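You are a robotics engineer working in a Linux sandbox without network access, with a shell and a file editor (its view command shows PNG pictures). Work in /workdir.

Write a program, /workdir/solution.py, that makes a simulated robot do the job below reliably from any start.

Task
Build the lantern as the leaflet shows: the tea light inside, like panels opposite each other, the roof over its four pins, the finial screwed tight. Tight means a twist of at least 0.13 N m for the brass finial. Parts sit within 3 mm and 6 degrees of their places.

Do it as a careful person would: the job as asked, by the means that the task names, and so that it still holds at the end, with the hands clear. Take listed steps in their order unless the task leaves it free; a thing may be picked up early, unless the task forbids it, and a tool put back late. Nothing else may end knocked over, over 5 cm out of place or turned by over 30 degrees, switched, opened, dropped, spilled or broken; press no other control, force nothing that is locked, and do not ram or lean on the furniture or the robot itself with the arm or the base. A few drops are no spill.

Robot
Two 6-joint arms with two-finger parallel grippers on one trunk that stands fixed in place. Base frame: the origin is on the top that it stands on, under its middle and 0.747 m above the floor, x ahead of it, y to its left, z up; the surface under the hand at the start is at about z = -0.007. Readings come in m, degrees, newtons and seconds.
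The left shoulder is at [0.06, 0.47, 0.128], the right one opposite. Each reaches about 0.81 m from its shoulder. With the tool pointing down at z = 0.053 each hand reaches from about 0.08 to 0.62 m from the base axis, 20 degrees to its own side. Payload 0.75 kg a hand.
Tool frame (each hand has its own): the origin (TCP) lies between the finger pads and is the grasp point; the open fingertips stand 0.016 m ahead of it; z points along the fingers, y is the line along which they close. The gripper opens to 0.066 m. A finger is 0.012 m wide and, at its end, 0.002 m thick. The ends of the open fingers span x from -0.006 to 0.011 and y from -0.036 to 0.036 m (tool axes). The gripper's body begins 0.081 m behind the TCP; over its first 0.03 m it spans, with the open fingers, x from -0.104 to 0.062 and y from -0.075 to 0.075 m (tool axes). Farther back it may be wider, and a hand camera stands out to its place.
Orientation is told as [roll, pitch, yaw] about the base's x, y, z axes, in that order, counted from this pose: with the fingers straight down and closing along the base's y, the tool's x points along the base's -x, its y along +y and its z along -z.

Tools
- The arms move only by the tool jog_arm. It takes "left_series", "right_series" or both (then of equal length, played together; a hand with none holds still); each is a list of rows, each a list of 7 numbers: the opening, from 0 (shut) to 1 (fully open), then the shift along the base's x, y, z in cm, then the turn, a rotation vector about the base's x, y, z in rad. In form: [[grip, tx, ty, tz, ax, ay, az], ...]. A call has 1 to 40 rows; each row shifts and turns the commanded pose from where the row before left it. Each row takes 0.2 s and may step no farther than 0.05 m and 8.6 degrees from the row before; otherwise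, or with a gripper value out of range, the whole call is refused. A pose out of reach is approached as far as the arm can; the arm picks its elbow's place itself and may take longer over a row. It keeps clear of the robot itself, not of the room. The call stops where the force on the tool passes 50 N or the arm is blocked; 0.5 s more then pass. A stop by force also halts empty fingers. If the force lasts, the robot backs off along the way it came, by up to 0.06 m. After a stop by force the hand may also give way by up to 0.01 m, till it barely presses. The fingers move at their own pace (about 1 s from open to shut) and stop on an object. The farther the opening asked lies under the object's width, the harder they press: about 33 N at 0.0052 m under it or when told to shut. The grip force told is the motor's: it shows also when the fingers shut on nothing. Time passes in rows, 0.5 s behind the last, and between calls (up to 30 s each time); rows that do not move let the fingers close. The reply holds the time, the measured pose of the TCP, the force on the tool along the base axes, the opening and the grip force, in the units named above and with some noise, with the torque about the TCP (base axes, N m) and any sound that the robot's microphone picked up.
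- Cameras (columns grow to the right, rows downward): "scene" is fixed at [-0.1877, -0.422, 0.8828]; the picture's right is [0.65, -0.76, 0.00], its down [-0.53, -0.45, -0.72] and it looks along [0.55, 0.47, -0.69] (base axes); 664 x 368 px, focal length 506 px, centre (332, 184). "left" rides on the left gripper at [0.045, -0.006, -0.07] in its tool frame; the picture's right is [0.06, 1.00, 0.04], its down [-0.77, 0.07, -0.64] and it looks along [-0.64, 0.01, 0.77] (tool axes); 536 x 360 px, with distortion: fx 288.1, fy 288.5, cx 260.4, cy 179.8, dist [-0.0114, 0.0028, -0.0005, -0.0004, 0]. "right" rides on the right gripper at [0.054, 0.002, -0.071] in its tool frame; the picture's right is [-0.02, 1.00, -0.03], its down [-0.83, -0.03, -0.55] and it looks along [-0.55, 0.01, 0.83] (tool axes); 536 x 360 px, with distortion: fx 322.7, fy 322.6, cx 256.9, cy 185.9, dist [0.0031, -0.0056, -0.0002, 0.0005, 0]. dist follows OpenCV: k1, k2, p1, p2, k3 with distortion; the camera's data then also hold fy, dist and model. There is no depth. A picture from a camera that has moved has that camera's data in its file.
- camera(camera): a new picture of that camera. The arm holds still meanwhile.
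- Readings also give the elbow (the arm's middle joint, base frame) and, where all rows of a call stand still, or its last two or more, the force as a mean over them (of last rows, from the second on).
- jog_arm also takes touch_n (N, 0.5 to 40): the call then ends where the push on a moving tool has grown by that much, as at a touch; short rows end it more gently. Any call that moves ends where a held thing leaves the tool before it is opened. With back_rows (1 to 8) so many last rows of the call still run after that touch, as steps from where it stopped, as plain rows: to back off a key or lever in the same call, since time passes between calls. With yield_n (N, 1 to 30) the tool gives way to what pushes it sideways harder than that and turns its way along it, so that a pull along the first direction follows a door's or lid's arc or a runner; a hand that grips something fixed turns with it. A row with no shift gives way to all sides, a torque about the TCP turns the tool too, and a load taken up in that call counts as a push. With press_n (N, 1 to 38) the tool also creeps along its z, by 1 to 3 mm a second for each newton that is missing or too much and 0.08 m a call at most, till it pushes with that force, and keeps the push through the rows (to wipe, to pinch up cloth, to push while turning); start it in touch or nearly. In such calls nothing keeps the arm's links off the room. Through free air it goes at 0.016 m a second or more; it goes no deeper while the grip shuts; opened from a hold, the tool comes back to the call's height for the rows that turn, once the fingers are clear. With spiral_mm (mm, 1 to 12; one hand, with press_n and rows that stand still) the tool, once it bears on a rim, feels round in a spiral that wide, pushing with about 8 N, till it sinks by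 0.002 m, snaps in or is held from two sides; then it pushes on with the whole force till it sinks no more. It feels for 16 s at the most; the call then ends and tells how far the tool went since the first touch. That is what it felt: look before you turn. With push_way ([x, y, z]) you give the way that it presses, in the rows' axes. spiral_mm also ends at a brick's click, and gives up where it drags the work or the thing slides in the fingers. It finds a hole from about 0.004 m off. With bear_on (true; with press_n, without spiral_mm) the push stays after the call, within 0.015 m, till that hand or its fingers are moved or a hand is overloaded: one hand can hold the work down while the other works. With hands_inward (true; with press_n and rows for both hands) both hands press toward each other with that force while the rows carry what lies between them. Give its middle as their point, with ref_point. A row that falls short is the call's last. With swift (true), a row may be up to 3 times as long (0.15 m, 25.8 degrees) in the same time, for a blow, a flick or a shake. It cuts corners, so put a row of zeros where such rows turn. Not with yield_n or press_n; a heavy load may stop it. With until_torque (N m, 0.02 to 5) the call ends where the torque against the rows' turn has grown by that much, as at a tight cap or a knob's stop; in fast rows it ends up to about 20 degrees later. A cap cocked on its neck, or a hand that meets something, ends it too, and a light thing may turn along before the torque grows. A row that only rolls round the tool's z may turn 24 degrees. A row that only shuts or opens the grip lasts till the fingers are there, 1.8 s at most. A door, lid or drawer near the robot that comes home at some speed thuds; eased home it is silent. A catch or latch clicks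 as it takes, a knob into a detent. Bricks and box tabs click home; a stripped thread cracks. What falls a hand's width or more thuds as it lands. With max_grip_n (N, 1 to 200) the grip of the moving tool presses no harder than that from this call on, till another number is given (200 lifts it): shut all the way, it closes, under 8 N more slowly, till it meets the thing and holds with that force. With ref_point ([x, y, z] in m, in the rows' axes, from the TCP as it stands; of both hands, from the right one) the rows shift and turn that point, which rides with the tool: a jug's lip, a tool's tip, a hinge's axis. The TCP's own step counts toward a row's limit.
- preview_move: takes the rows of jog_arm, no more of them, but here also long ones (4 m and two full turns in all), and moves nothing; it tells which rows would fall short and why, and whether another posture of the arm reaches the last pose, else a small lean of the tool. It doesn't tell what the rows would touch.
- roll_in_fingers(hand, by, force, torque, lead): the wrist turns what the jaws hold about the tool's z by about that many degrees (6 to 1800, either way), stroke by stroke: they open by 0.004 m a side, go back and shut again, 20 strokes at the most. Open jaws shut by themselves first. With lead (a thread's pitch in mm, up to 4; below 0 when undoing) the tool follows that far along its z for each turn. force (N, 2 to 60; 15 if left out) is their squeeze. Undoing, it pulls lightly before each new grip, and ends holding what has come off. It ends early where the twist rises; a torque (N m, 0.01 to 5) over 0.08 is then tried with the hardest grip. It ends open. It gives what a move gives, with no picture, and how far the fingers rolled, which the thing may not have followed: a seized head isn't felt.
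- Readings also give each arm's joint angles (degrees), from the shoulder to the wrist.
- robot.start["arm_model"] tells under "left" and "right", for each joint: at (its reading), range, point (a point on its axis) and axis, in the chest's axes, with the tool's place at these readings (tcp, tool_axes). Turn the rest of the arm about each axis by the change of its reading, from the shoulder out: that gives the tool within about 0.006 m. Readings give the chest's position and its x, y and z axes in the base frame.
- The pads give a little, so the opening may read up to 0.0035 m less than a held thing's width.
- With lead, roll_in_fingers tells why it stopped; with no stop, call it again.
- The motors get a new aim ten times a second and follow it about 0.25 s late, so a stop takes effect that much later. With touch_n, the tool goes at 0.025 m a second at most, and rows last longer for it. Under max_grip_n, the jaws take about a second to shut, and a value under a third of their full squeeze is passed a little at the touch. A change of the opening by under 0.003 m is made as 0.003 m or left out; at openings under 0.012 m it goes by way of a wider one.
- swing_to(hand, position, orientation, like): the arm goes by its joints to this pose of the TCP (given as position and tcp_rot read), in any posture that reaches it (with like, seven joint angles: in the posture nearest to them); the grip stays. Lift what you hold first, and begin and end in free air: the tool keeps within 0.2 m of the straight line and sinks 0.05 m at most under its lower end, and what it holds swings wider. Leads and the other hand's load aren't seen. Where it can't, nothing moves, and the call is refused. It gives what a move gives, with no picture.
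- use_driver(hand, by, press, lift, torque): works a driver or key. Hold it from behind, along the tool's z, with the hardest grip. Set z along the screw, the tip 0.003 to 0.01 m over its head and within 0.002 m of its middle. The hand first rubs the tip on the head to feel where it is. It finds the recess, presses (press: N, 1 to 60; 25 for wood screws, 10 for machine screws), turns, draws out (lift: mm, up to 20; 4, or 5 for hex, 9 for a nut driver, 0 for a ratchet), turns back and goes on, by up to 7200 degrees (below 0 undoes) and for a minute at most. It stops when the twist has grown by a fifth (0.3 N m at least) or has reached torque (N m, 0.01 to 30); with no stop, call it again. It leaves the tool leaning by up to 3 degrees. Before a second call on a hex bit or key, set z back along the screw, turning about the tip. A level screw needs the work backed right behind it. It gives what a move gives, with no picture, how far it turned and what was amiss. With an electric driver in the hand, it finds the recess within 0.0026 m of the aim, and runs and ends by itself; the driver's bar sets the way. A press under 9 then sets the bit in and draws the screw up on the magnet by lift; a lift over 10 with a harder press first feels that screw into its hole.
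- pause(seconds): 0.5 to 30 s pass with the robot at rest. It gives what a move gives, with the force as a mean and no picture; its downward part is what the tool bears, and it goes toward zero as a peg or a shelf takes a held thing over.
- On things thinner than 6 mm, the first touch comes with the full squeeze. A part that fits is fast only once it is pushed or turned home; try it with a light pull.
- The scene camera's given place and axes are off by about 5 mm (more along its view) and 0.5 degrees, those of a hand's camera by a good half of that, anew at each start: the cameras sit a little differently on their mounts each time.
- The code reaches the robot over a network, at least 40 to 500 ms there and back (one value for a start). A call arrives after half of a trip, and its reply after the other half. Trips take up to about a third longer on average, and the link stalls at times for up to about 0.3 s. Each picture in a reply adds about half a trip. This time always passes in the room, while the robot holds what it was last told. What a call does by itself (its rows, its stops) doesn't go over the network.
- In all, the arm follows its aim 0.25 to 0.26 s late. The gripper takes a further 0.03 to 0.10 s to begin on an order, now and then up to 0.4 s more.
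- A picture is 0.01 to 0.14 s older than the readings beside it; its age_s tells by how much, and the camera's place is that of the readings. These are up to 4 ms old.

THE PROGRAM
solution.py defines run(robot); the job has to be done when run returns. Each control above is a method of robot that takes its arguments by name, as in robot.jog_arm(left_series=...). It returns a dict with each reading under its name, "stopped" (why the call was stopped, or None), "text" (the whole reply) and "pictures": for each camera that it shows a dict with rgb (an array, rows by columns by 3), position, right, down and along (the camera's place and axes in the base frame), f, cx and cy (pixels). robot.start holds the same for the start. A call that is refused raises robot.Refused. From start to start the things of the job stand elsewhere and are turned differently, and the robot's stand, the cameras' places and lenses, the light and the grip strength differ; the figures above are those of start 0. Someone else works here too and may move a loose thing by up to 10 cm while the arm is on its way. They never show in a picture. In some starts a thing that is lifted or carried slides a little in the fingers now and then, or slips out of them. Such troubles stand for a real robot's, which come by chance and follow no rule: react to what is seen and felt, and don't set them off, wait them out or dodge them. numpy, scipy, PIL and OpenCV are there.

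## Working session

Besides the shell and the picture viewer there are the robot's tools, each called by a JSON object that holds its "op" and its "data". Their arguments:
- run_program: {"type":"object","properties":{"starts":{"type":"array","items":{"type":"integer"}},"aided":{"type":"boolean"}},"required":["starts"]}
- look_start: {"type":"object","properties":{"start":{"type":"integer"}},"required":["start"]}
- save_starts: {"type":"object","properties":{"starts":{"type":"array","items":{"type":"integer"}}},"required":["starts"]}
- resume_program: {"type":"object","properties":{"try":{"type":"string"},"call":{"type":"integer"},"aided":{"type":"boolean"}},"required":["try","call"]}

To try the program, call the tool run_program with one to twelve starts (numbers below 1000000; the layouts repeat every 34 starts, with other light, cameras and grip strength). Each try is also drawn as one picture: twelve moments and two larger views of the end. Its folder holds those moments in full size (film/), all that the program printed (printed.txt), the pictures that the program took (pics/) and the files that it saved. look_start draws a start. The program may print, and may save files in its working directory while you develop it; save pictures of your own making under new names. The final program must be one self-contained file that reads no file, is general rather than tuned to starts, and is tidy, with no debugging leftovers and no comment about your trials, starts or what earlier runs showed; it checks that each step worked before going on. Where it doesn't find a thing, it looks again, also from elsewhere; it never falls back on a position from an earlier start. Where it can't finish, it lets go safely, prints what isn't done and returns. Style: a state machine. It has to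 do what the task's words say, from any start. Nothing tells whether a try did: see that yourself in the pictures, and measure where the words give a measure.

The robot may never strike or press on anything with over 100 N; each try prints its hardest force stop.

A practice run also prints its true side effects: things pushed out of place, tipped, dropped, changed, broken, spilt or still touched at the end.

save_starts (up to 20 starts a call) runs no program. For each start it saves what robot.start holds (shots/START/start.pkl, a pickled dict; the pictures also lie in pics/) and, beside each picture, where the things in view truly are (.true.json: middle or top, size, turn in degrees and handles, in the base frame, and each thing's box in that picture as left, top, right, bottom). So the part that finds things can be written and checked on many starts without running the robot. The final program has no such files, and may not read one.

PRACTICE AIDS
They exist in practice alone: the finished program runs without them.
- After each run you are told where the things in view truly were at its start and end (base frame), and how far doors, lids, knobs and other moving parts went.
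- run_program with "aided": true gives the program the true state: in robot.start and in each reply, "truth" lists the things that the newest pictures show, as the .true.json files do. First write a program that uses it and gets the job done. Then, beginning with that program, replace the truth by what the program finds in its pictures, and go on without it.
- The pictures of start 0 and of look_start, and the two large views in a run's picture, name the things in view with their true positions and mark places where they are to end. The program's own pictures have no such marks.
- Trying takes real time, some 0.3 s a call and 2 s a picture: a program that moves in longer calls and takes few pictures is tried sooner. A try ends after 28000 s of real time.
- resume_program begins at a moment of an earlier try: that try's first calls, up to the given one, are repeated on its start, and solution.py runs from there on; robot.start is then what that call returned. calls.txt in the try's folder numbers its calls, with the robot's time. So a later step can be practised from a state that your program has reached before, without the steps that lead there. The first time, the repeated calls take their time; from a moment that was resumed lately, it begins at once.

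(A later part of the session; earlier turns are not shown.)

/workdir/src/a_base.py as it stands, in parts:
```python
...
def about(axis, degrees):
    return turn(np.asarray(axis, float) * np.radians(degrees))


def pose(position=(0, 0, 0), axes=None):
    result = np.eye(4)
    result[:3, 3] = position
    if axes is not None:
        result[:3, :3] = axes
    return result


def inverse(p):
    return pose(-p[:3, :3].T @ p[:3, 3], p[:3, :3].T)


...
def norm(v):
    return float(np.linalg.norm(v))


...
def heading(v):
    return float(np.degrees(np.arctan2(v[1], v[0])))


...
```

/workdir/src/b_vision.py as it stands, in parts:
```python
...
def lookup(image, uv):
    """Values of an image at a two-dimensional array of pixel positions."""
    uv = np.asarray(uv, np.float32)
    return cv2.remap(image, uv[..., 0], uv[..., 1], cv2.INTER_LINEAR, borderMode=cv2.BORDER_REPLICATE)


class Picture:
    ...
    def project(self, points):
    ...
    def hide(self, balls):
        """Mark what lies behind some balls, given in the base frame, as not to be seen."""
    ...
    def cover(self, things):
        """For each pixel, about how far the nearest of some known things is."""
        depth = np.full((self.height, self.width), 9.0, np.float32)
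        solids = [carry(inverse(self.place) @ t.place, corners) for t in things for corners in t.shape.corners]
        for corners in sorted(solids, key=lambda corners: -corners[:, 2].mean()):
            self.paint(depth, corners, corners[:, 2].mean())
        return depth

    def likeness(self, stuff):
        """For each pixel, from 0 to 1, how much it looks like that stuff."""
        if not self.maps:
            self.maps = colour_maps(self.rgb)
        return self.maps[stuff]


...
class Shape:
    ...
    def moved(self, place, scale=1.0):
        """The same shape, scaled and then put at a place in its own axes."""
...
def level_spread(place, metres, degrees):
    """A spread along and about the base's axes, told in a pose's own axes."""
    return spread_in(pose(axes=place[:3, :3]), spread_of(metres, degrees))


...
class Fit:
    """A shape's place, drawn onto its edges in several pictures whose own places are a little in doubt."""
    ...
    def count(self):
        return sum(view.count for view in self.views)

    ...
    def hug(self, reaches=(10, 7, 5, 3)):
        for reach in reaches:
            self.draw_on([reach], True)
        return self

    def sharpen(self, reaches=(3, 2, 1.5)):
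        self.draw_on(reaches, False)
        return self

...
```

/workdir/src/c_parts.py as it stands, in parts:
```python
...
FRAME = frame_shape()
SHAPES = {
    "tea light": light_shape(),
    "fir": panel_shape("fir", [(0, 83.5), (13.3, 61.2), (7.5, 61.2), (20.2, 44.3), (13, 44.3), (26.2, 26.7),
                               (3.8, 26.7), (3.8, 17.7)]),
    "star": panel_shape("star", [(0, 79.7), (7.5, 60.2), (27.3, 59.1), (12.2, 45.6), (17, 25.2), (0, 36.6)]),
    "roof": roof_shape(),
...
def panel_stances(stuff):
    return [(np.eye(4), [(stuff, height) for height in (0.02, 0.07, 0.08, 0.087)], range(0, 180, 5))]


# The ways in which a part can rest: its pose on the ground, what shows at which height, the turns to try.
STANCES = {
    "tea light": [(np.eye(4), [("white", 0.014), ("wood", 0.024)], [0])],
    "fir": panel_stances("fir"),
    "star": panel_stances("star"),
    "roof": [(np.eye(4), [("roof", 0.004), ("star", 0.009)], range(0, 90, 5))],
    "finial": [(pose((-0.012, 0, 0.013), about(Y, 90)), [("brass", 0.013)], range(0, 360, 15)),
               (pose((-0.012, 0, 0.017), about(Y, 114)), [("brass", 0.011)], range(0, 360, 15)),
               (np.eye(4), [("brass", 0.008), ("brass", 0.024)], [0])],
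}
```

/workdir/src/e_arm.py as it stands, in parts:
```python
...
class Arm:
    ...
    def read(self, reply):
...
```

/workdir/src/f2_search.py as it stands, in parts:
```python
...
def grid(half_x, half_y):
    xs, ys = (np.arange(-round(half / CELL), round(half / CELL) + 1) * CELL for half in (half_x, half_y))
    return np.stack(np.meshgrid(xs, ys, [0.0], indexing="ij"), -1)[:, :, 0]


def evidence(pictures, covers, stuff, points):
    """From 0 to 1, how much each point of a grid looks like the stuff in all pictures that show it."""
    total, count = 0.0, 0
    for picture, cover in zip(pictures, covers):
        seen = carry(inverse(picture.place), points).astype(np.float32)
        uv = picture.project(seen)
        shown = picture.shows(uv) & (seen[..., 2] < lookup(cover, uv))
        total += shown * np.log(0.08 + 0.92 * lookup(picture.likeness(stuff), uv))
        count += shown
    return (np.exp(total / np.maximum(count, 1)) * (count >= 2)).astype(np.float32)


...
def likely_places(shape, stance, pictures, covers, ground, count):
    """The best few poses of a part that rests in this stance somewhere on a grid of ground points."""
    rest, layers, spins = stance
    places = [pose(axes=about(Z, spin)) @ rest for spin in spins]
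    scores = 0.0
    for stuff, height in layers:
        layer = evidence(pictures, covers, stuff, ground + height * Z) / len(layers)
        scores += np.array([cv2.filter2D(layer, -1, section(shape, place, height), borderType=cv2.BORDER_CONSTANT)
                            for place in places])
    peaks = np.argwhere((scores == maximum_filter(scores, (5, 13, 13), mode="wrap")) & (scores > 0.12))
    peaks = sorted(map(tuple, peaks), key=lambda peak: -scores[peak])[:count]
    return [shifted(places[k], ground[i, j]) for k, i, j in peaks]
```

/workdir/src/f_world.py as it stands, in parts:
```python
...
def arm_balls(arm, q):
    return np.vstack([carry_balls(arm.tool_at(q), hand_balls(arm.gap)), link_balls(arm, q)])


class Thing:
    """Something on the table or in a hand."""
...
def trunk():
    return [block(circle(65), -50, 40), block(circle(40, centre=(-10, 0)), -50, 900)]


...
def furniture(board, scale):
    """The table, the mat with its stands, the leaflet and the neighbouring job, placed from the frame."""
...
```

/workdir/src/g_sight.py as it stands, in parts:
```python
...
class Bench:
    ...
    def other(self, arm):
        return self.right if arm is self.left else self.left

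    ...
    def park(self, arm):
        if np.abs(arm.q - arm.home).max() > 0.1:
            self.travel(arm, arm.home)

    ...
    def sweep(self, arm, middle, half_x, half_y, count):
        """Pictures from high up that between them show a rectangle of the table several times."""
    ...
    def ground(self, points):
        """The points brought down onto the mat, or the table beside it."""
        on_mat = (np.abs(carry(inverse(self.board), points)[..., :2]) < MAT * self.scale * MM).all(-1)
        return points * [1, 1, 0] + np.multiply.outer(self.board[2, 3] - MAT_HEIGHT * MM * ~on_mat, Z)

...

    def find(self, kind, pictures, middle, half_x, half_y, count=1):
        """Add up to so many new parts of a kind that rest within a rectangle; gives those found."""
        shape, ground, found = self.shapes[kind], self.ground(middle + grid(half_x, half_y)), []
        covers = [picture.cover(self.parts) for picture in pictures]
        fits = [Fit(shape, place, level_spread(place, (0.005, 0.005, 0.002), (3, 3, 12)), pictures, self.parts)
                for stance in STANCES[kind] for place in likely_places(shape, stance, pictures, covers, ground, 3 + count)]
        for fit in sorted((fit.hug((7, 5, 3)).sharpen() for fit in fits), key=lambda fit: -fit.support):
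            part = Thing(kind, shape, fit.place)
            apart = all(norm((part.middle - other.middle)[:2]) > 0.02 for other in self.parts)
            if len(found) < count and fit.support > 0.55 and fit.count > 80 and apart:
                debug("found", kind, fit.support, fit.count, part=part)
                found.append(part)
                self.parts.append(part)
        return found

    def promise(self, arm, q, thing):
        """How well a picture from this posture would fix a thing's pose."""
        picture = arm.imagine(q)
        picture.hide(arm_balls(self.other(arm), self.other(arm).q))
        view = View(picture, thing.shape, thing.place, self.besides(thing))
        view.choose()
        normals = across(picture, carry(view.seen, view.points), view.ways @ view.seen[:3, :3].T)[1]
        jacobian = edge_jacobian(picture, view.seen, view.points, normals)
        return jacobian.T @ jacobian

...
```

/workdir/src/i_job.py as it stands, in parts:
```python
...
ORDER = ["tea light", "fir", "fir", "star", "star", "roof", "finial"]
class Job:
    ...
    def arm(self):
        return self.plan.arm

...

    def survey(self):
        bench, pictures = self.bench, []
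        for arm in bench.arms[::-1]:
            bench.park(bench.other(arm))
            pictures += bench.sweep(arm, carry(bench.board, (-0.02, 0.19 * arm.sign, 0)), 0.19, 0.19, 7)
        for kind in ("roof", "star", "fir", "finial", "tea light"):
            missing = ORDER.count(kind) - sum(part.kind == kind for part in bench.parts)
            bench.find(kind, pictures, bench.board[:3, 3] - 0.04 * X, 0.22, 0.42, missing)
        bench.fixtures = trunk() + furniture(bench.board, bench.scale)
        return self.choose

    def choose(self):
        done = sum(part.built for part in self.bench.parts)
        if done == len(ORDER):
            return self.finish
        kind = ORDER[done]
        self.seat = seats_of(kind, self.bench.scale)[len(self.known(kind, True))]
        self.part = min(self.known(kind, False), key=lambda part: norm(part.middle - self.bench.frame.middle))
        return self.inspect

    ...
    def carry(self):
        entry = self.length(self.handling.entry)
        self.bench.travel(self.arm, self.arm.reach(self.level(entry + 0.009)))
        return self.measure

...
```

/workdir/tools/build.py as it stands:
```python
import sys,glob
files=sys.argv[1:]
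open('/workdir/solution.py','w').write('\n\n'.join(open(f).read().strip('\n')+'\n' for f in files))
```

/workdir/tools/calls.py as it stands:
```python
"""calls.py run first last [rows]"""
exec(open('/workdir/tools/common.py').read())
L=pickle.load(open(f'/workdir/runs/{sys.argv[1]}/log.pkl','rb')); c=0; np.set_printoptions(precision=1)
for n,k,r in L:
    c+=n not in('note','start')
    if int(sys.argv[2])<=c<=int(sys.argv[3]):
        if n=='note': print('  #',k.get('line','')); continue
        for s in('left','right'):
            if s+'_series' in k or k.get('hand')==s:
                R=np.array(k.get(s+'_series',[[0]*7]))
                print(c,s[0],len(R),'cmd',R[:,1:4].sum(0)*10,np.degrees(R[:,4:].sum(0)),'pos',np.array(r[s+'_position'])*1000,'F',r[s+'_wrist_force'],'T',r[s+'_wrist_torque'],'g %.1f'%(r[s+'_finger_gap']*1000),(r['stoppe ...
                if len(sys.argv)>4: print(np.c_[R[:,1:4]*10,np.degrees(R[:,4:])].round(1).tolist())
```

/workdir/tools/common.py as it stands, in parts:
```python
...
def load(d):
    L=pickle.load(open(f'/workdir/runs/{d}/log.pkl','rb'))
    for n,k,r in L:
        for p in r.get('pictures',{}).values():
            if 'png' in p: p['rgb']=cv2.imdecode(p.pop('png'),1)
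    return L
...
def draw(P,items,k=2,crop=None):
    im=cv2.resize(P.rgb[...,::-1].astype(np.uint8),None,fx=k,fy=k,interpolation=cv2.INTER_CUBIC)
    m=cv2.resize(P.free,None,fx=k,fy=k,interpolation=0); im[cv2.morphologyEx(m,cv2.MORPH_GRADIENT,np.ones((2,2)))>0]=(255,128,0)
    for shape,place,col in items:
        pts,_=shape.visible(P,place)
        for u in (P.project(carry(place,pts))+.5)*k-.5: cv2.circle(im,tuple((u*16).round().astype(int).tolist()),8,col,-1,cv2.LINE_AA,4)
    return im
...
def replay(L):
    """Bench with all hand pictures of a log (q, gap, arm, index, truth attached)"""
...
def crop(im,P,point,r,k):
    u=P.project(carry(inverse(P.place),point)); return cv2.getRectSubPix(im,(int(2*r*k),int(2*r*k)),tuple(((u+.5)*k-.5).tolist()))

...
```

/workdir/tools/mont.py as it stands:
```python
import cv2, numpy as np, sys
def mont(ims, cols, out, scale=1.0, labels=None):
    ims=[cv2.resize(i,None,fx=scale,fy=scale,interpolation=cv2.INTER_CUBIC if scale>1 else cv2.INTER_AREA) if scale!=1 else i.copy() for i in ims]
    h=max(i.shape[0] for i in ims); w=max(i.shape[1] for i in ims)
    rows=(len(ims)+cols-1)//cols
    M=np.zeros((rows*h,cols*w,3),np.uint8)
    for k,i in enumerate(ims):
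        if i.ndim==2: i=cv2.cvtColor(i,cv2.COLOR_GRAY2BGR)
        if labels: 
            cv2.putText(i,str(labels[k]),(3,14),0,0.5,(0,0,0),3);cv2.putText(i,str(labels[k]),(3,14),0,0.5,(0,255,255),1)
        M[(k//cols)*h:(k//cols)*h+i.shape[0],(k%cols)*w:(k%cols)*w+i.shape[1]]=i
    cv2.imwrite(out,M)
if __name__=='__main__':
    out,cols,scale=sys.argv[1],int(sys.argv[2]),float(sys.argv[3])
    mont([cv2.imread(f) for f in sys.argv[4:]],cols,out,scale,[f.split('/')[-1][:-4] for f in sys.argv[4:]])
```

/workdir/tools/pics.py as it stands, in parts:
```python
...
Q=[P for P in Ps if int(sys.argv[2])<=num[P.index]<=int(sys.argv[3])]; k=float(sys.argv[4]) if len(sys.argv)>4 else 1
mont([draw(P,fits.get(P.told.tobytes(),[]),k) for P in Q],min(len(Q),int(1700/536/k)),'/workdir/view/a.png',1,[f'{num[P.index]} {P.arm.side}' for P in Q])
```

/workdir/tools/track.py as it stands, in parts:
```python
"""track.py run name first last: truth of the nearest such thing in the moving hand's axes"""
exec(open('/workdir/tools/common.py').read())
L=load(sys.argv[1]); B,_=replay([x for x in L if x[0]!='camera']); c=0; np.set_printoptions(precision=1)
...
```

```bash
cd /workdir && cat > tools/moves.py <<'EOF'
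"""moves.py run: every change of a thing's true pose, per call (aided runs)"""
import pickle,sys,numpy as np
L=pickle.load(open(f'/workdir/runs/{sys.argv[1]}/log.pkl','rb')); c=0; last={}
skip=sys.argv[2:] 
for n,k,r in L:
    c+=n not in('note','start')
    if n=='note': continue
    seen={}
    for t in r.get('truth',[]):
        seen.setdefault(t['name'],[]).append((tuple(t['centre']),t['yaw'],t['tilt']))
    for name,v in seen.items():
        if any(s in name for s in skip): continue
        old=last.get(name,[])
        for x in v:
            if old and not any(np.abs(np.subtract(x[0],o[0])).max()<.0015 and abs(x[1]-o[1])<2 and abs(x[2]-o[2])<2 for o in old):
                print(c,n,[s[0] for s in('left','right') if s+'_series' in k or k.get('camera')==s or k.get('hand')==s],name,x)
                old.append(x)
        last[name]=old or list(v)
EOF
python3 tools/moves.py 018_start3 light; python3 tools/calls.py 018_start3 131 150; cat runs/018_start3/printed.txt; cat tools/common.py | head -60
```

```text
1 jog_arm ['r'] beeswax candle ((0.409, -0.497, 0.045), -95.0, 0)
1 jog_arm ['r'] beeswax candle ((0.479, -0.489, 0.045), -105.0, 0)
2 jog_arm ['l'] beeswax candle ((0.48, -0.618, 0.045), -87.0, 0)
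5 camera ['l'] brass candle cup ((0.255, -0.622, 0.015), -75.0, 0)
108 jog_arm ['r'] brass finial ((0.274, -0.231, 0.012), 47.0, 90)
133 jog_arm ['l'] fir panel ((0.303, 0.327, 0.046), 98.0, 7)
135 jog_arm ['l'] fir panel ((0.307, 0.307, 0.001), 95.0, 90)
135 jog_arm ['l'] fir panel ((0.366, 0.32, 0.047), 95.0, 6)
135 jog_arm ['l'] star panel ((0.402, 0.19, 0.011), 104.0, 101)
135 jog_arm ['l'] star panel ((0.254, 0.179, 0.047), 95.0, 6)
135 jog_arm ['l'] lantern roof ((0.376, -0.223, 0.02), -9.0, 0)
135 jog_arm ['l'] brass finial ((0.269, -0.254, 0.012), 50.0, 90)
135 jog_arm ['l'] lantern frame ((0.327, 0.016, 0.06), -85.0, 0)
135 jog_arm ['l'] lantern board ((0.327, 0.016, 0.0), -85.0, 0)
  # anchor 0.84 [1013, 845] [-0.2 -0.0 0.0 0.2 0.1 -1.5]
  # check 0.70 213 [-0.3 0.1 0.7 -19.7 -11.9 -41.1]
  # state choose tea light call 131 t 223
  # state inspect fir call 131 t 223
132 l 2 cmd [0. 0. 0.] [0. 0. 0.] pos [313.9   6.7 151.1] F [7.5, -12.1, 3.0] T [0.21, 0.08, -0.06] g 65.9 
133 l 15 cmd [  4.6 302.7 -76.3] [ 13.4 -42.5  -0.2] pos [326.5 309.9 125.3] F [-0.2, 6.5, 33.0] T [0.86, 0.57, 0.02] g 64.0 
135 l 10 cmd [ 52.1 -21.4  11. ] [-24.7  20.5  45.1] pos [366.5 288.4 105.8] F [-5.2, 3.2, -0.6] T [-0.06, -0.13, -0.07] g 65.9 
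137 l 31 cmd [  1.  140.2 -30.4] [ -15.3  -33.1 -143.4] pos [370.8 426.7  80.4] F [1.0, 0.2, 3.7] T [-0.14, 0.1, -0.18] g 65.9 
  # inspect 0.32 917 [-0.9 0.6 -2.2 38.1 0.3 15.1]
lution.py", line 1580, in run
    state = state()
  File "solution.py", line 1626, in inspect
    raise Trouble(f"the {part.kind} is not where it was")
<run_path>.Trouble: the fir is not where it was

import sys,pickle,glob,json,time
sys.path.insert(0,'/workdir/tools')
from mont import mont
for _f in sorted(glob.glob('/workdir/src/*.py')): exec(compile(open(_f).read(),_f,'exec'))
np.set_printoptions(precision=2,suppress=True,linewidth=170)
def load(d):
    L=pickle.load(open(f'/workdir/runs/{d}/log.pkl','rb'))
    for n,k,r in L:
        for p in r.get('pictures',{}).values():
            if 'png' in p: p['rgb']=cv2.imdecode(p.pop('png'),1)
    return L
def truth(L):
    T={}
    for n,k,r in L:
        for t in r.get('truth',[]): T.setdefault(t['name'],t)
    return T
def draw(P,items,k=2,crop=None):
    im=cv2.resize(P.rgb[...,::-1].astype(np.uint8),None,fx=k,fy=k,interpolation=cv2.INTER_CUBIC)
    m=cv2.resize(P.free,None,fx=k,fy=k,interpolation=0); im[cv2.morphologyEx(m,cv2.MORPH_GRADIENT,np.ones((2,2)))>0]=(255,128,0)
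    for shape,place,col in items:
        pts,_=shape.visible(P,place)
        for u in (P.project(carry(place,pts))+.5)*k-.5: cv2.circle(im,tuple((u*16).round().astype(int).tolist()),8,col,-1,cv2.LINE_AA,4)
    return im
import inspect
from scipy.spatial import cKDTree
def refine_shape(fn,R,fixed=(),iters=4,par=None,reaches=(3,2,1.5)):
    """R: dicts with Ps, place, spread, scale, others"""
    par=par or {k:v.default for k,v in inspect.signature(fn).parameters.items() if isinstance(v.default,float)}
    names=[k for k in par if k not in fixed]; n=len(names)
    for it in range(iters):
        S=fn(**par); tree=cKDTree(S.edges[:,:3])
        D=np.array([(fn(**{**par,k:par[k]+1e-7}).edges[:,:3]-S.edges[:,:3])/1e-7 for k in names])
        H=np.eye(n)*1.0;g=np.zeros(n);sup=[]
        for a in R:
            f=Fit(S.moved(np.eye(4),a['scale']),a['place'],a['spread'],a['Ps'],a.get('others',())).sharpen(reaches)
            V=[v for v in f.views if v.count]; a['place']=f.place; a['fit']=f; sup.append(f.support)
            m=n+6+6*len(V); A=np.zeros((m,m)); b=np.zeros(m); A[n:n+6,n:n+6]=f.prior
            for j,v in enumerate(V):
                Jp=edge_jacobian(v.picture,v.seen,v.points,v.normals); J=np.zeros((v.count,m)); sl=slice(n+6+6*j,n+12+6*j)
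                J[:,:n]=(D[:,tree.query(v.points/a['scale'])[1]]*Jp[None,:,:3]).sum(2).T; J[:,n:n+6]=Jp; J[:,sl]=Jp
                w=v.trust/(1+(v.miss/(.32*reaches[-1]))**2)/.5/max(1,v.count/150)
                A+=J.T@(J*w[:,None]); b[:n]+=(J.T@(w*v.miss))[:n]; A[sl,sl]+=np.linalg.inv(spread_in(v.seen,v.picture.doubt))
            H+=A[:n,:n]-A[:n,n:]@np.linalg.solve(A[n:,n:],A[n:,:n]); g+=b[:n]
        for k,d in zip(names,np.linalg.solve(H,g)): par[k]+=1.3*d
    print('sup',np.round(sup,2),', '.join(f'{k}={v:.2f}' for k,v in par.items()))
    return par
def aims(L,side):
    """(index, aim joints after each row, q after call)"""
    S=L[0][2]; K=Kinematics(S,side); C=read_pose(S,side); out=[]
    for i,(n,k,r) in enumerate(L):
        if n=='jog_arm' and side+'_series' in k:
            A=[]
            for row in k[side+'_series']:
                C=stepped(C,np.array(row[1:4])/100,row[4:]); A.append(K.solve(C))
            q=K.polish(read_joints(r,side),read_pose(r,side))
            out.append((i,A,q,r))
    return out
def plot(series,out,h=150,w=1800):
    ims=[]
    for name,ys in series:
```

View /workdir/runs/018_start3/film.png

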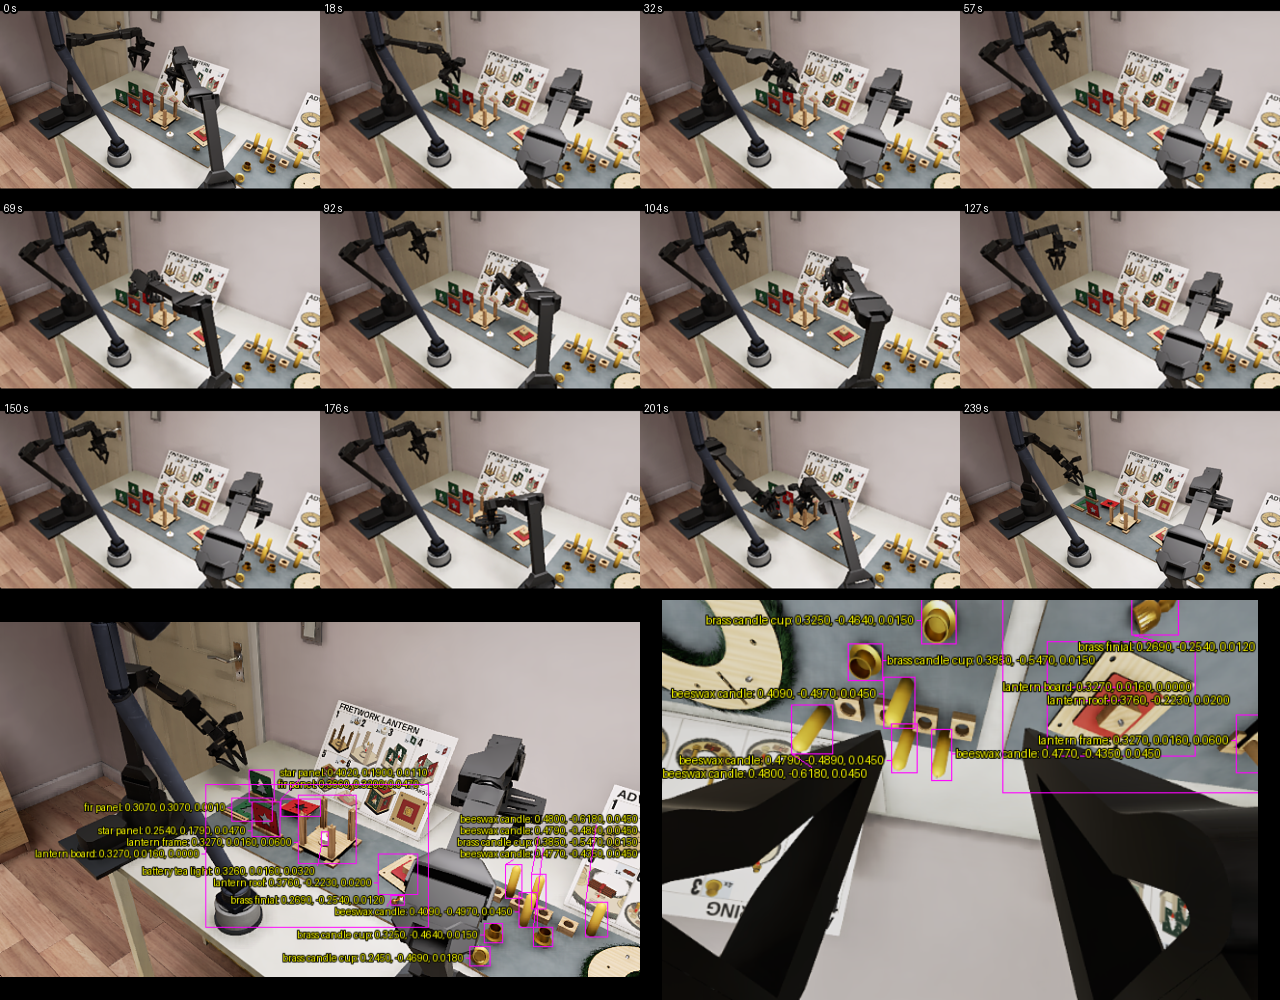

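```bash
cd /workdir; sed -n 60,140p tools/common.py; cat > /tmp/s.py <<'EOF'
exec(open('/workdir/tools/common.py').read())
L=load('018_start3'); B,Ps=replay(L)
num={}; c=0
for i,x in enumerate(L):
    c+=x[0] not in('note','start'); num[i]=c
Q=[P for P in Ps if 62<num[P.index]<=91]
for t in L[0][2]['truth']:
    if 'panel' in t['name'] or 'finial' in t['name'] or 'light' in t['name']: print(t['name'],t['centre'],t['yaw'],t['tilt'])
Q=[P for P in Q if P.arm.side=='left']
mont([draw(P,[],1) for P in Q],3,'/workdir/view/a.png',1,[f'{num[P.index]}' for P in Q])
EOF
rm -f view/*; python3 /tmp/s.py
```

```text
    for name,ys in series:
        ys=np.atleast_2d(ys); im=np.full((h,w,3),255,np.uint8); lo,hi=np.nanmin(ys),np.nanmax(ys)
        for y,c in zip(ys,[(0,0,220),(0,150,0),(220,0,0),(0,0,0),(200,0,200),(0,160,200)]):
            p=np.c_[np.linspace(5,w-5,len(y)),(hi-y)/(hi-lo+1e-12)*(h-10)+5].astype(np.int32)
            cv2.polylines(im,[p],False,c,1,cv2.LINE_AA)
            for u in p: cv2.circle(im,tuple(u.tolist()),1,c,-1)
        cv2.putText(im,f'{name} {lo:.2f}..{hi:.2f}',(3,12),0,.45,(0,0,0)); im[-1]=0; ims.append(im)
    cv2.imwrite(out,np.vstack(ims))
class FakeRobot:
    def __init__(s,L): s.start=L[0][2]
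def replay(L):
    """Bench with all hand pictures of a log (q, gap, arm, index, truth attached)"""
    B=Bench(FakeRobot(L)); out=[]
    for i,(n,k,r) in enumerate(L):
        if 'left_position' in r:
            for a in B.arms: a.read(r)
        if n=='note' and k['tag']=='calib':
            for a,e,m in zip(B.arms,k['errors'],k['mounts']): a.errors,a.mount=np.r_[e,np.zeros(len(ERROR_SPREAD)-len(e))],m
            B.board,B.scale=k['board'],k['scale']; B.calib_index=i
        if n=='camera' and k['camera']!='scene':
            a=getattr(B,k['camera']); P=Picture(r['pictures'][a.side]); P.q,P.gap,P.arm,P.index,P.truth=a.q,a.gap,a,i,r.get('truth',[]); P.qs=[b.q for b in B.arms];P.gaps=[b.gap for b in B.arms]; out.append(P)
    for P in out: P.place=P.arm.tool_at(P.q)@P.arm.mount; mask_fingers(P,P.arm.mount,P.gap)
    return B,out
RUNS13=[f'013_start{k}' for k in (2,5,8,11,13,19,22,25,29,31)]
def sections(d):
    """Bench and a list of (note, pictures)"""
    L=load(d); B,Ps=replay(L); notes=[(i,k) for i,(n,k,r) in enumerate(L) if n=='note']+[(len(L),None)]
    B.T=truth(L); B.offset=B.board[:3,3]-np.r_[B.T['lantern frame']['centre'][:2],B.T['lantern frame']['foot_top_z'][0]] if B.T else 0
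    return B,[(k,[P for P in Ps if i<P.index<j]) for (i,k),(j,_) in zip(notes,notes[1:])]
def crop(im,P,point,r,k):
    u=P.project(carry(inverse(P.place),point)); return cv2.getRectSubPix(im,(int(2*r*k),int(2*r*k)),tuple(((u+.5)*k-.5).tolist()))

def recalibrate(B,Ps):
    C=Calibration(B.arms,B.board); C.values[4]=B.scale-1
    for a in B.arms: C.values[C.columns(a)]=a.errors
    for P in Ps:
        if P.index<B.calib_index:
            P.place,P.doubt=inverse(C.expected(P.arm,P.q)),spread_of(.015,4); f=Fit(FRAME,np.eye(4),FIXED,[P]).hug((5,3)).sharpen(); P.maps={}
            if f.support>.55 and f.count>300: C.add(f.views[0])
    r=C.solve(3); B.board,B.scale=C.frame(),1+C.values[4]
    for P in Ps: P.place,P.doubt=P.arm.tool_at(P.q)@P.arm.mount,spread_of(.0005,.12)
    return r
battery tea light [0.265, -0.081, 0.017] 128.0 0
fir panel [0.298, 0.327, 0.047] 98.0 0
fir panel [0.406, 0.338, 0.047] 92.0 0
star panel [0.399, 0.203, 0.047] 91.0 0
star panel [0.286, 0.203, 0.047] 92.0 0
brass finial [0.272, -0.233, 0.012] 128.0 90
```

View /workdir/view/a.png

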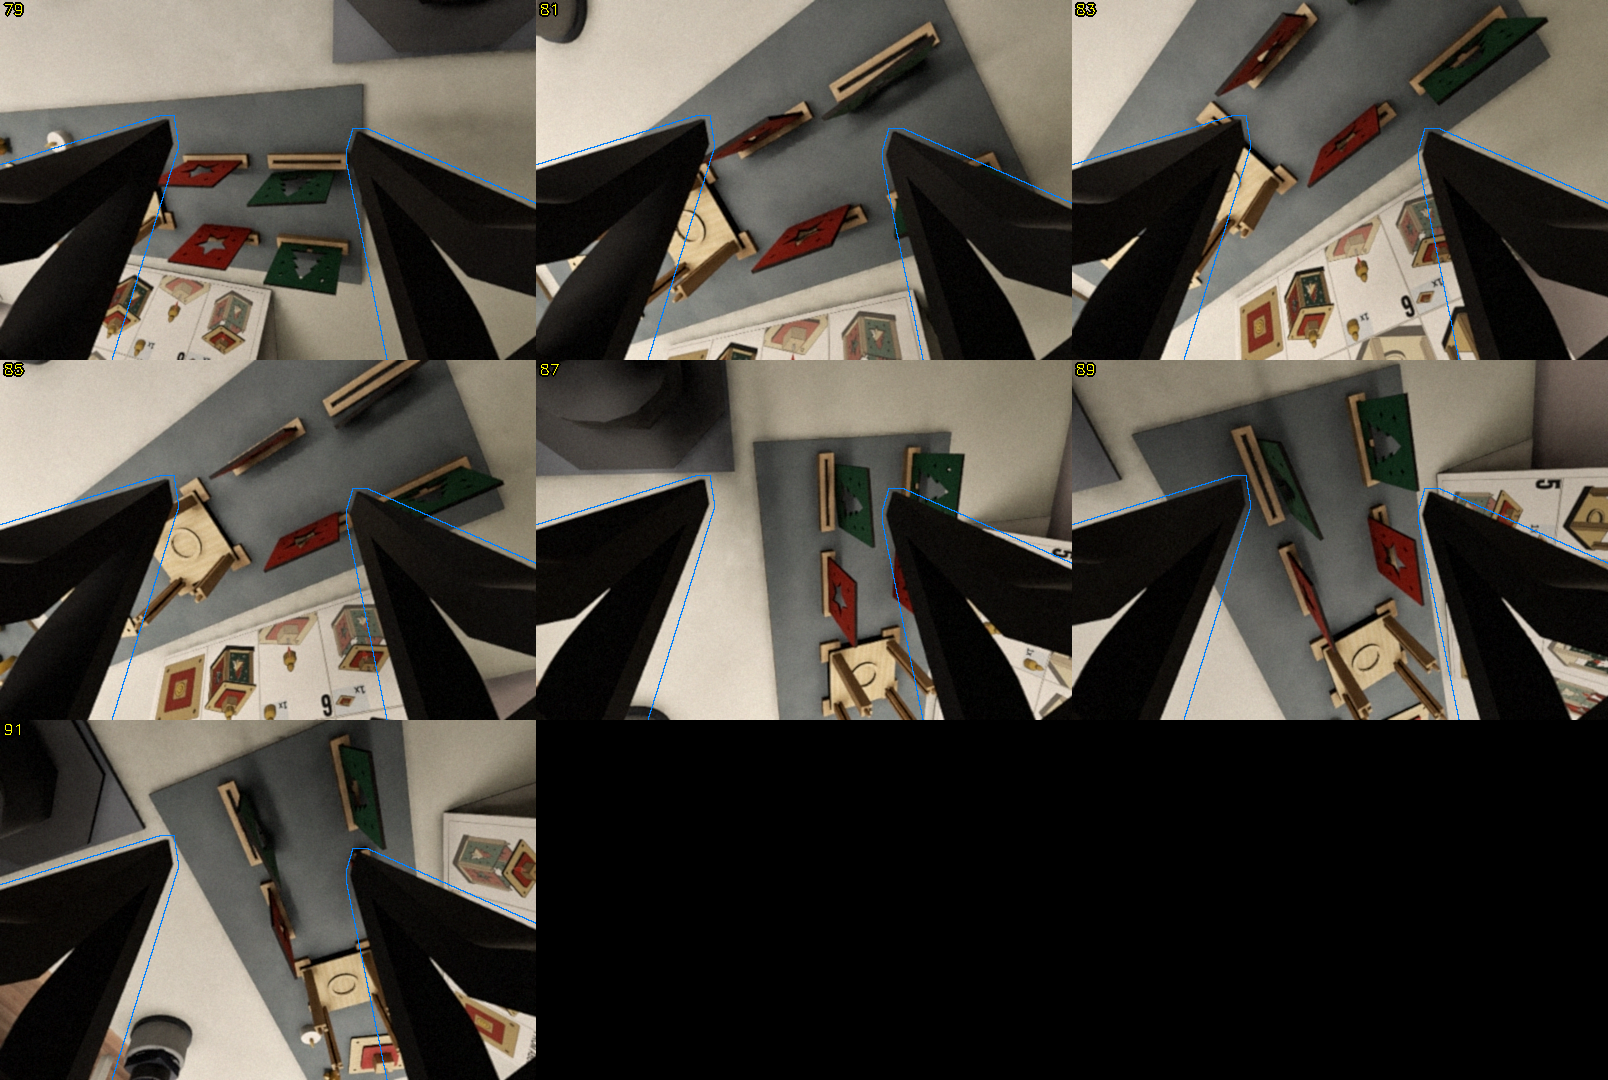

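```bash
cd /workdir && cat >> tools/common.py <<'EOF'
def debug(*a,**k): pass
def opened(run):
    """log, Bench ready for use, pictures with .call numbers"""
    L=load(run); B,Ps=replay(L); num={}; c=0
    for i,x in enumerate(L):
        c+=x[0] not in('note','start'); num[i]=c
    B.frame=Thing("frame",FRAME.moved(np.eye(4),B.scale),B.board); B.parts=[B.frame]
    B.shapes={k:s.moved(np.eye(4),B.scale) for k,s in SHAPES.items()}
    for P in Ps:
        P.call=num[P.index]; o=B.other(P.arm); j=B.arms.index(o); o.gap=P.gaps[j]; P.hide(arm_balls(o,P.qs[j]))
    return L,B,Ps
EOF
cat > /tmp/s.py <<'EOF'
exec(open('/workdir/tools/common.py').read())
L,B,Ps=opened('018_start3')
Q=[P for P in Ps if 62<P.call<=91]
for kind in ('roof','star'): B.find(kind,Q,B.board[:3,3]-.04*X,.22,.42,1+(kind=='star'))
shape=B.shapes['fir']; ground=B.ground(B.board[:3,3]-.04*X+grid(.22,.42)); covers=[P.cover(B.parts) for P in Q]
for place in likely_places(shape,STANCES['fir'][0],Q,covers,ground,6):
    f=Fit(shape, place, level_spread(place, (0.005, 0.005, 0.002), (3, 3, 12)), Q, B.parts).hug((7,5,3)).sharpen()
    print(place[:3,3],heading(place[:3,0]),f.place[:3,3],heading(f.place[:3,0]),f.support,[(v.hits,v.count) for v in f.views if v.count])
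EOF
python3 /tmp/s.py
```

```text
[ 0.4   0.34 -0.  ] 95.0 [ 0.4   0.34 -0.  ] 92.37011943734862 0.7649063032367973 [(32, 42), (275, 318), (11, 14), (228, 318), (139, 210), (194, 223), (226, 318), (242, 318)]
[ 0.4   0.37 -0.  ] 175.0 [ 0.4   0.37 -0.  ] 163.8324563733646 0.10599793174767322 [(40, 318), (8, 142), (31, 202), (25, 318), (44, 318), (23, 318), (34, 318)]
[ 0.39  0.37 -0.  ] 10.0 [ 0.38  0.37 -0.  ] 11.006784031543486 0.09489427539969056 [(47, 318), (1, 158), (12, 191), (23, 318), (46, 318), (41, 318), (14, 318)]
[ 0.42  0.35 -0.  ] 145.0 [ 0.42  0.35 -0.  ] 145.04570688130008 0.13754457463066735 [(6, 29), (0, 56), (46, 318), (15, 87), (34, 272), (39, 247), (59, 318), (37, 318), (34, 318)]
[ 0.39  0.37 -0.  ] 40.0 [ 0.39  0.36 -0.  ] 38.24378518762312 0.09361233480176212 [(32, 318), (19, 318), (26, 313), (42, 315), (32, 318), (19, 234)]
[ 0.4   0.31 -0.  ] 175.0 [ 0.41  0.31 -0.  ] -177.55000936970643 0.10248447204968944 [(9, 50), (0, 16), (52, 318), (21, 318), (3, 153), (15, 119), (40, 318), (25, 318)]
```

```bash
cd /workdir && cat >> /tmp/s.py <<'EOF'
Q=[P for P in Q if P.arm.side=='left']
c=np.array([.298,.327,.05])+B.board[:3,3]-[.346,.036,0]
ims=[]
for P in Q:
    ims.append(crop(cv2.resize(np.clip((P.rgb[...,::-1]/255)**.5*255,0,255).astype(np.uint8),None,fx=1.5,fy=1.5),P,c,70,1.5))
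for P in Q:
    ims.append(crop(cv2.resize(cv2.cvtColor((P.likeness('fir')*255).astype(np.uint8),8),None,fx=1.5,fy=1.5),P,c,70,1.5))
mont(ims,7,'/workdir/view/a.png',1)
pl=pose(c*[1,1,0]+B.board[2,3]*Z,about(Z,98))
f=Fit(shape, pl, level_spread(pl, (0.005, 0.005, 0.002), (3, 3, 12)), Q, B.parts).hug((7,5,3)).sharpen(); print(f.support,[(v.hits,v.count) for v in f.views if v.count])
for P in Q:
    uv=P.project(carry(inverse(P.place)@f.place,[[.03,0,.07],[-.03,0,.07],[.03,0,.015]])); print(lookup(cv2.GaussianBlur(P.rgb,(0,0),1),uv[None])[0].round().tolist())
EOF
rm -f view/*; python3 /tmp/s.py | tail -8
```

```text
0.7315112540192926 [(247, 318), (171, 278), (53, 63), (219, 253), (240, 318), (245, 318), (190, 318)]
[[18.0, 38.0, 22.0], [21.0, 40.0, 25.0], [10.0, 21.0, 10.0]]
[[26.0, 29.0, 20.0], [33.0, 34.0, 25.0], [22.0, 27.0, 16.0]]
[[75.0, 76.0, 70.0], [14.0, 14.0, 12.0], [77.0, 78.0, 74.0]]
[[25.0, 20.0, 14.0], [32.0, 29.0, 24.0], [27.0, 20.0, 16.0]]
[[22.0, 44.0, 27.0], [22.0, 45.0, 27.0], [13.0, 25.0, 13.0]]
[[26.0, 40.0, 26.0], [27.0, 42.0, 27.0], [17.0, 28.0, 16.0]]
[[15.0, 21.0, 11.0], [19.0, 25.0, 15.0], [13.0, 18.0, 11.0]]
```

View /workdir/view/a.png

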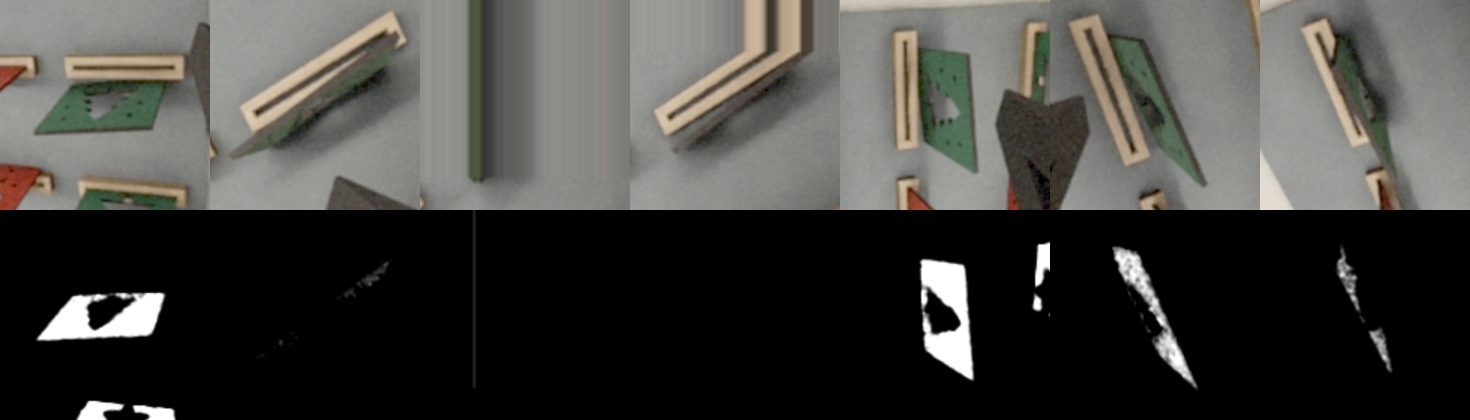

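```bash
cd /workdir && python3 - <<'EOF'
import re
def sub(path,a,b):
    s=open(path).read(); assert s.count(a)==1,(path,a,s.count(a)); open(path,'w').write(s.replace(a,b))
sub('src/f2_search.py','''        total += shown * np.log(0.08 + 0.92 * lookup(picture.likeness(stuff), uv))
''','''        likeness = np.maximum(picture.likeness(stuff), 0.3 * picture.likeness("dark"))
        total += shown * np.log(0.08 + 0.92 * lookup(likeness, uv))
''')
sub('src/f2_search.py','''maximum_filter(scores, (5, 13, 13), mode="wrap")''','''maximum_filter(scores, (9, 13, 13), mode="wrap")''')
s=open('src/g_sight.py').read()
i=s.index('    def find(self'); j=s.index('    def promise')
s=s[:i]+'''    def find(self, kind, pictures, middle, half_x, half_y):
        """A part of a kind that rests within a rectangle and is not known yet; or None."""
        shape, ground = self.shapes[kind], self.ground(middle + grid(half_x, half_y))
        covers = [picture.cover(self.parts) for picture in pictures]
        fits = [Fit(shape, place, level_spread(place, (0.005, 0.005, 0.002), (3, 3, 12)), pictures, self.parts)
                for stance in STANCES[kind] for place in likely_places(shape, stance, pictures, covers, ground, 4)]
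        for fit in sorted((fit.hug((7, 5, 3)).sharpen() for fit in fits), key=lambda fit: -fit.support):
            part = Thing(kind, shape, fit.place)
            apart = all(norm((part.middle - other.middle)[:2]) > 0.02 for other in self.parts)
            if fit.support > 0.55 and fit.count > 80 and apart:
                debug("found", kind, fit.support, fit.count, part=part)
                self.parts.append(part)
                return part
        return None

'''+s[j:]
open('src/g_sight.py','w').write(s)
s=open('src/i_job.py').read()
i=s.index('    def survey(self'); j=s.index('    def choose')
s=s[:i]+'''    def missing(self):
        lacking = Counter(ORDER) - Counter(part.kind for part in self.bench.parts)
        return sorted(lacking.elements(), key=list(STANCES).index)

    def survey(self):
        bench, pictures = self.bench, []
        for arm in bench.arms[::-1]:
            bench.park(bench.other(arm))
            pictures += bench.sweep(arm, carry(bench.board, (-0.02, 0.19 * arm.sign, 0)), 0.19, 0.19, 7)
        for kind in self.missing():
            bench.find(kind, pictures, bench.board[:3, 3] - 0.04 * X, 0.22, 0.42)
        if self.missing():
            self.setbacks["survey"] += 1
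            return self.survey if self.setbacks["survey"] < 3 else None
        bench.fixtures = trunk() + furniture(bench.board, bench.scale)
        return self.choose

'''+s[j:]
open('src/i_job.py','w').write(s)
s=open('src/c_parts.py').read()
i=s.index('STANCES = {')
s=s[:i]+'''STANCES = {
    "roof": [(np.eye(4), [("roof", 0.004), ("star", 0.009)], range(0, 90, 5))],
    "star": panel_stances("star"),
    "fir": panel_stances("fir"),
    "finial": [(pose((-0.012, 0, 0.013), about(Y, 90)), [("brass", 0.013)], range(0, 360, 15)),
               (pose((-0.012, 0, 0.017), about(Y, 114)), [("brass", 0.011)], range(0, 360, 15)),
               (np.eye(4), [("brass", 0.008), ("brass", 0.024)], [0])],
    "tea light": [(np.eye(4), [("white", 0.014), ("wood", 0.024)], [0])],
}
'''
open('src/c_parts.py','w').write(s)
EOF
cat > tools/ed.py <<'EOF'
def sub(path,a,b):
    path='/workdir/'+path; s=open(path).read(); assert s.count(a)==1,(path,a,s.count(a)); open(path,'w').write(s.replace(a,b))
def span(path,a,b,new):
    """replace from marker a up to (not including) marker b (None = end)"""
    path='/workdir/'+path; s=open(path).read(); i=s.index(a); j=len(s) if b is None else s.index(b,i+1); open(path,'w').write(s[:i]+new+s[j:])
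EOF
python3 tools/build.py src/*.py exp/logger.py
```

```text
(no output)
```

{"op": "run_program", "data": {"starts": [3,0], "aided": true}}

```text
start 3: the program ran to its end; ended at 566 s after 303 calls; force stops 0; side effects: none; picture: runs/019_start3/film.png
truly, at the start (base frame, m): battery tea light middle [0.265, -0.081, 0.017], turned 128.0 degrees; fir panel middle [0.298, 0.327, 0.047], turned 98.0 degrees; fir panel middle [0.406, 0.338, 0.047], turned 92.0 degrees; star panel middle [0.399, 0.203, 0.047], turned 91.0 degrees; star panel middle [0.286, 0.203, 0.047], turned 92.0 degrees; lantern roof middle [0.383, -0.205, 0.02], turned -12.0 degrees; brass finial middle [0.272, -0.233, 0.012], turned 128.0 degrees; lantern frame middle [0.346, 0.036, 0.06], turned -88.0 degrees; lantern board middle [0.346, 0.036, 0.0], turned -88.0 degrees; lantern leaflet middle [0.613, 0.057, 0.123], turned -90.0 degrees; beeswax candle middle [0.477, -0.435, 0.045], turned -101.0 degrees
truly, at the end (base frame, m): fir panel middle [0.392, 0.04, 0.062], turned 93.0 degrees; fir panel middle [0.299, 0.035, 0.062], turned 93.0 degrees; star panel middle [0.347, -0.009, 0.062], turned -177.0 degrees; star panel middle [0.286, 0.203, 0.047], turned 92.0 degrees; lantern roof middle [0.383, -0.205, 0.02], turned -12.0 degrees; brass finial middle [0.274, -0.23, 0.012], turned 47.0 degrees; lantern frame middle [0.345, 0.037, 0.06], turned -87.0 degrees; lantern board middle [0.346, 0.036, 0.0], turned -88.0 degrees; brass candle cup middle [0.245, -0.469, 0.018], turned -10.0 degrees; brass candle cup middle [0.325, -0.464, 0.015], turned -66.0 degrees; beeswax candle middle [0.409, -0.497, 0.045], turned -95.0 degrees; beeswax candle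 middle [0.477, -0.435, 0.045], turned -101.0 degrees; brass candle cup middle [0.385, -0.547, 0.015], turned -51.0 degrees; beeswax candle middle [0.479, -0.489, 0.045], turned -105.0 degrees; beeswax candle middle [0.48, -0.618, 0.045], turned -87.0 degrees; lantern leaflet middle [0.613, 0.057, 0.123], turned -90.0 degrees
ution.py", line 1581, in run
    state = state()
  File "solution.py", line 1633, in inspect
    raise Trouble(f"the {part.kind} is not where it was")
<run_path>.Trouble: the star is not where it was

start 0: the program ran to its end; ended at 523 s after 296 calls; force stops 0; side effects: lantern star is still touched; picture: runs/019_start0/film.png
truly, at the start (base frame, m): battery tea light middle [0.287, -0.042, 0.02], turned -29.0 degrees; fir panel middle [0.333, 0.231, 0.05], turned 86.0 degrees; fir panel middle [0.461, 0.222, 0.05], turned 86.0 degrees; star panel middle [0.342, 0.363, 0.05], turned 86.0 degrees; star panel middle [0.454, 0.357, 0.05], turned 83.0 degrees; lantern roof middle [0.412, -0.237, 0.023], turned 171.0 degrees; brass finial middle [0.257, 0.086, 0.015], turned 39.0 degrees; beeswax candle middle [0.381, -0.416, 0.048], turned -148.0 degrees; beeswax candle middle [0.458, -0.515, 0.048], turned -61.0 degrees; beeswax candle middle [0.479, -0.398, 0.048], turned -134.0 degrees; brass candle cup middle [0.353, -0.481, 0.019], turned -64.0 degrees; beeswax candle middle [0.463, -0.591, 0.048], turned -70.0 degrees; advent ring middle [0.32, -0.738, 0.017], turned -94.0 degrees; advent board middle [0.32, -0.739, 0.006], turned -94.0 degrees; advent leaflet middle [0.583, -0.756, 0.125], turned -94.0 degrees; lantern frame middle [0.375, 0.055, 0.064], turned -94.0 degrees
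truly, at the end (base frame, m): battery tea light middle [0.375, 0.054, 0.036], turned -40.0 degrees; fir panel middle [0.423, 0.052, 0.066], turned 86.0 degrees; fir panel middle [0.329, 0.057, 0.066], turned 86.0 degrees; star panel middle [0.373, 0.007, 0.068], turned 176.0 degrees; star panel middle [0.454, 0.357, 0.05], turned 83.0 degrees; lantern roof middle [0.412, -0.237, 0.023], turned 171.0 degrees; brass finial middle [0.26, 0.084, 0.015], turned -39.0 degrees; lantern frame middle [0.376, 0.054, 0.064], turned -94.0 degrees; lantern board middle [0.375, 0.055, 0.003], turned -94.0 degrees; lantern leaflet middle [0.648, 0.015, 0.125], turned -93.0 degrees; beeswax candle middle [0.381, -0.416, 0.048], turned -148.0 degrees; beeswax candle middle [0.479, -0.398, 0.048], turned -134.0 degrees
 in run
    Job(robot).run()
    ~~~~~~~~~~~~~~^^
  File "solution.py", line 1581, in run
    state = state()
  File "solution.py", line 1760, in sink
    raise Trouble("jam")
<run_path>.Trouble: jam
```

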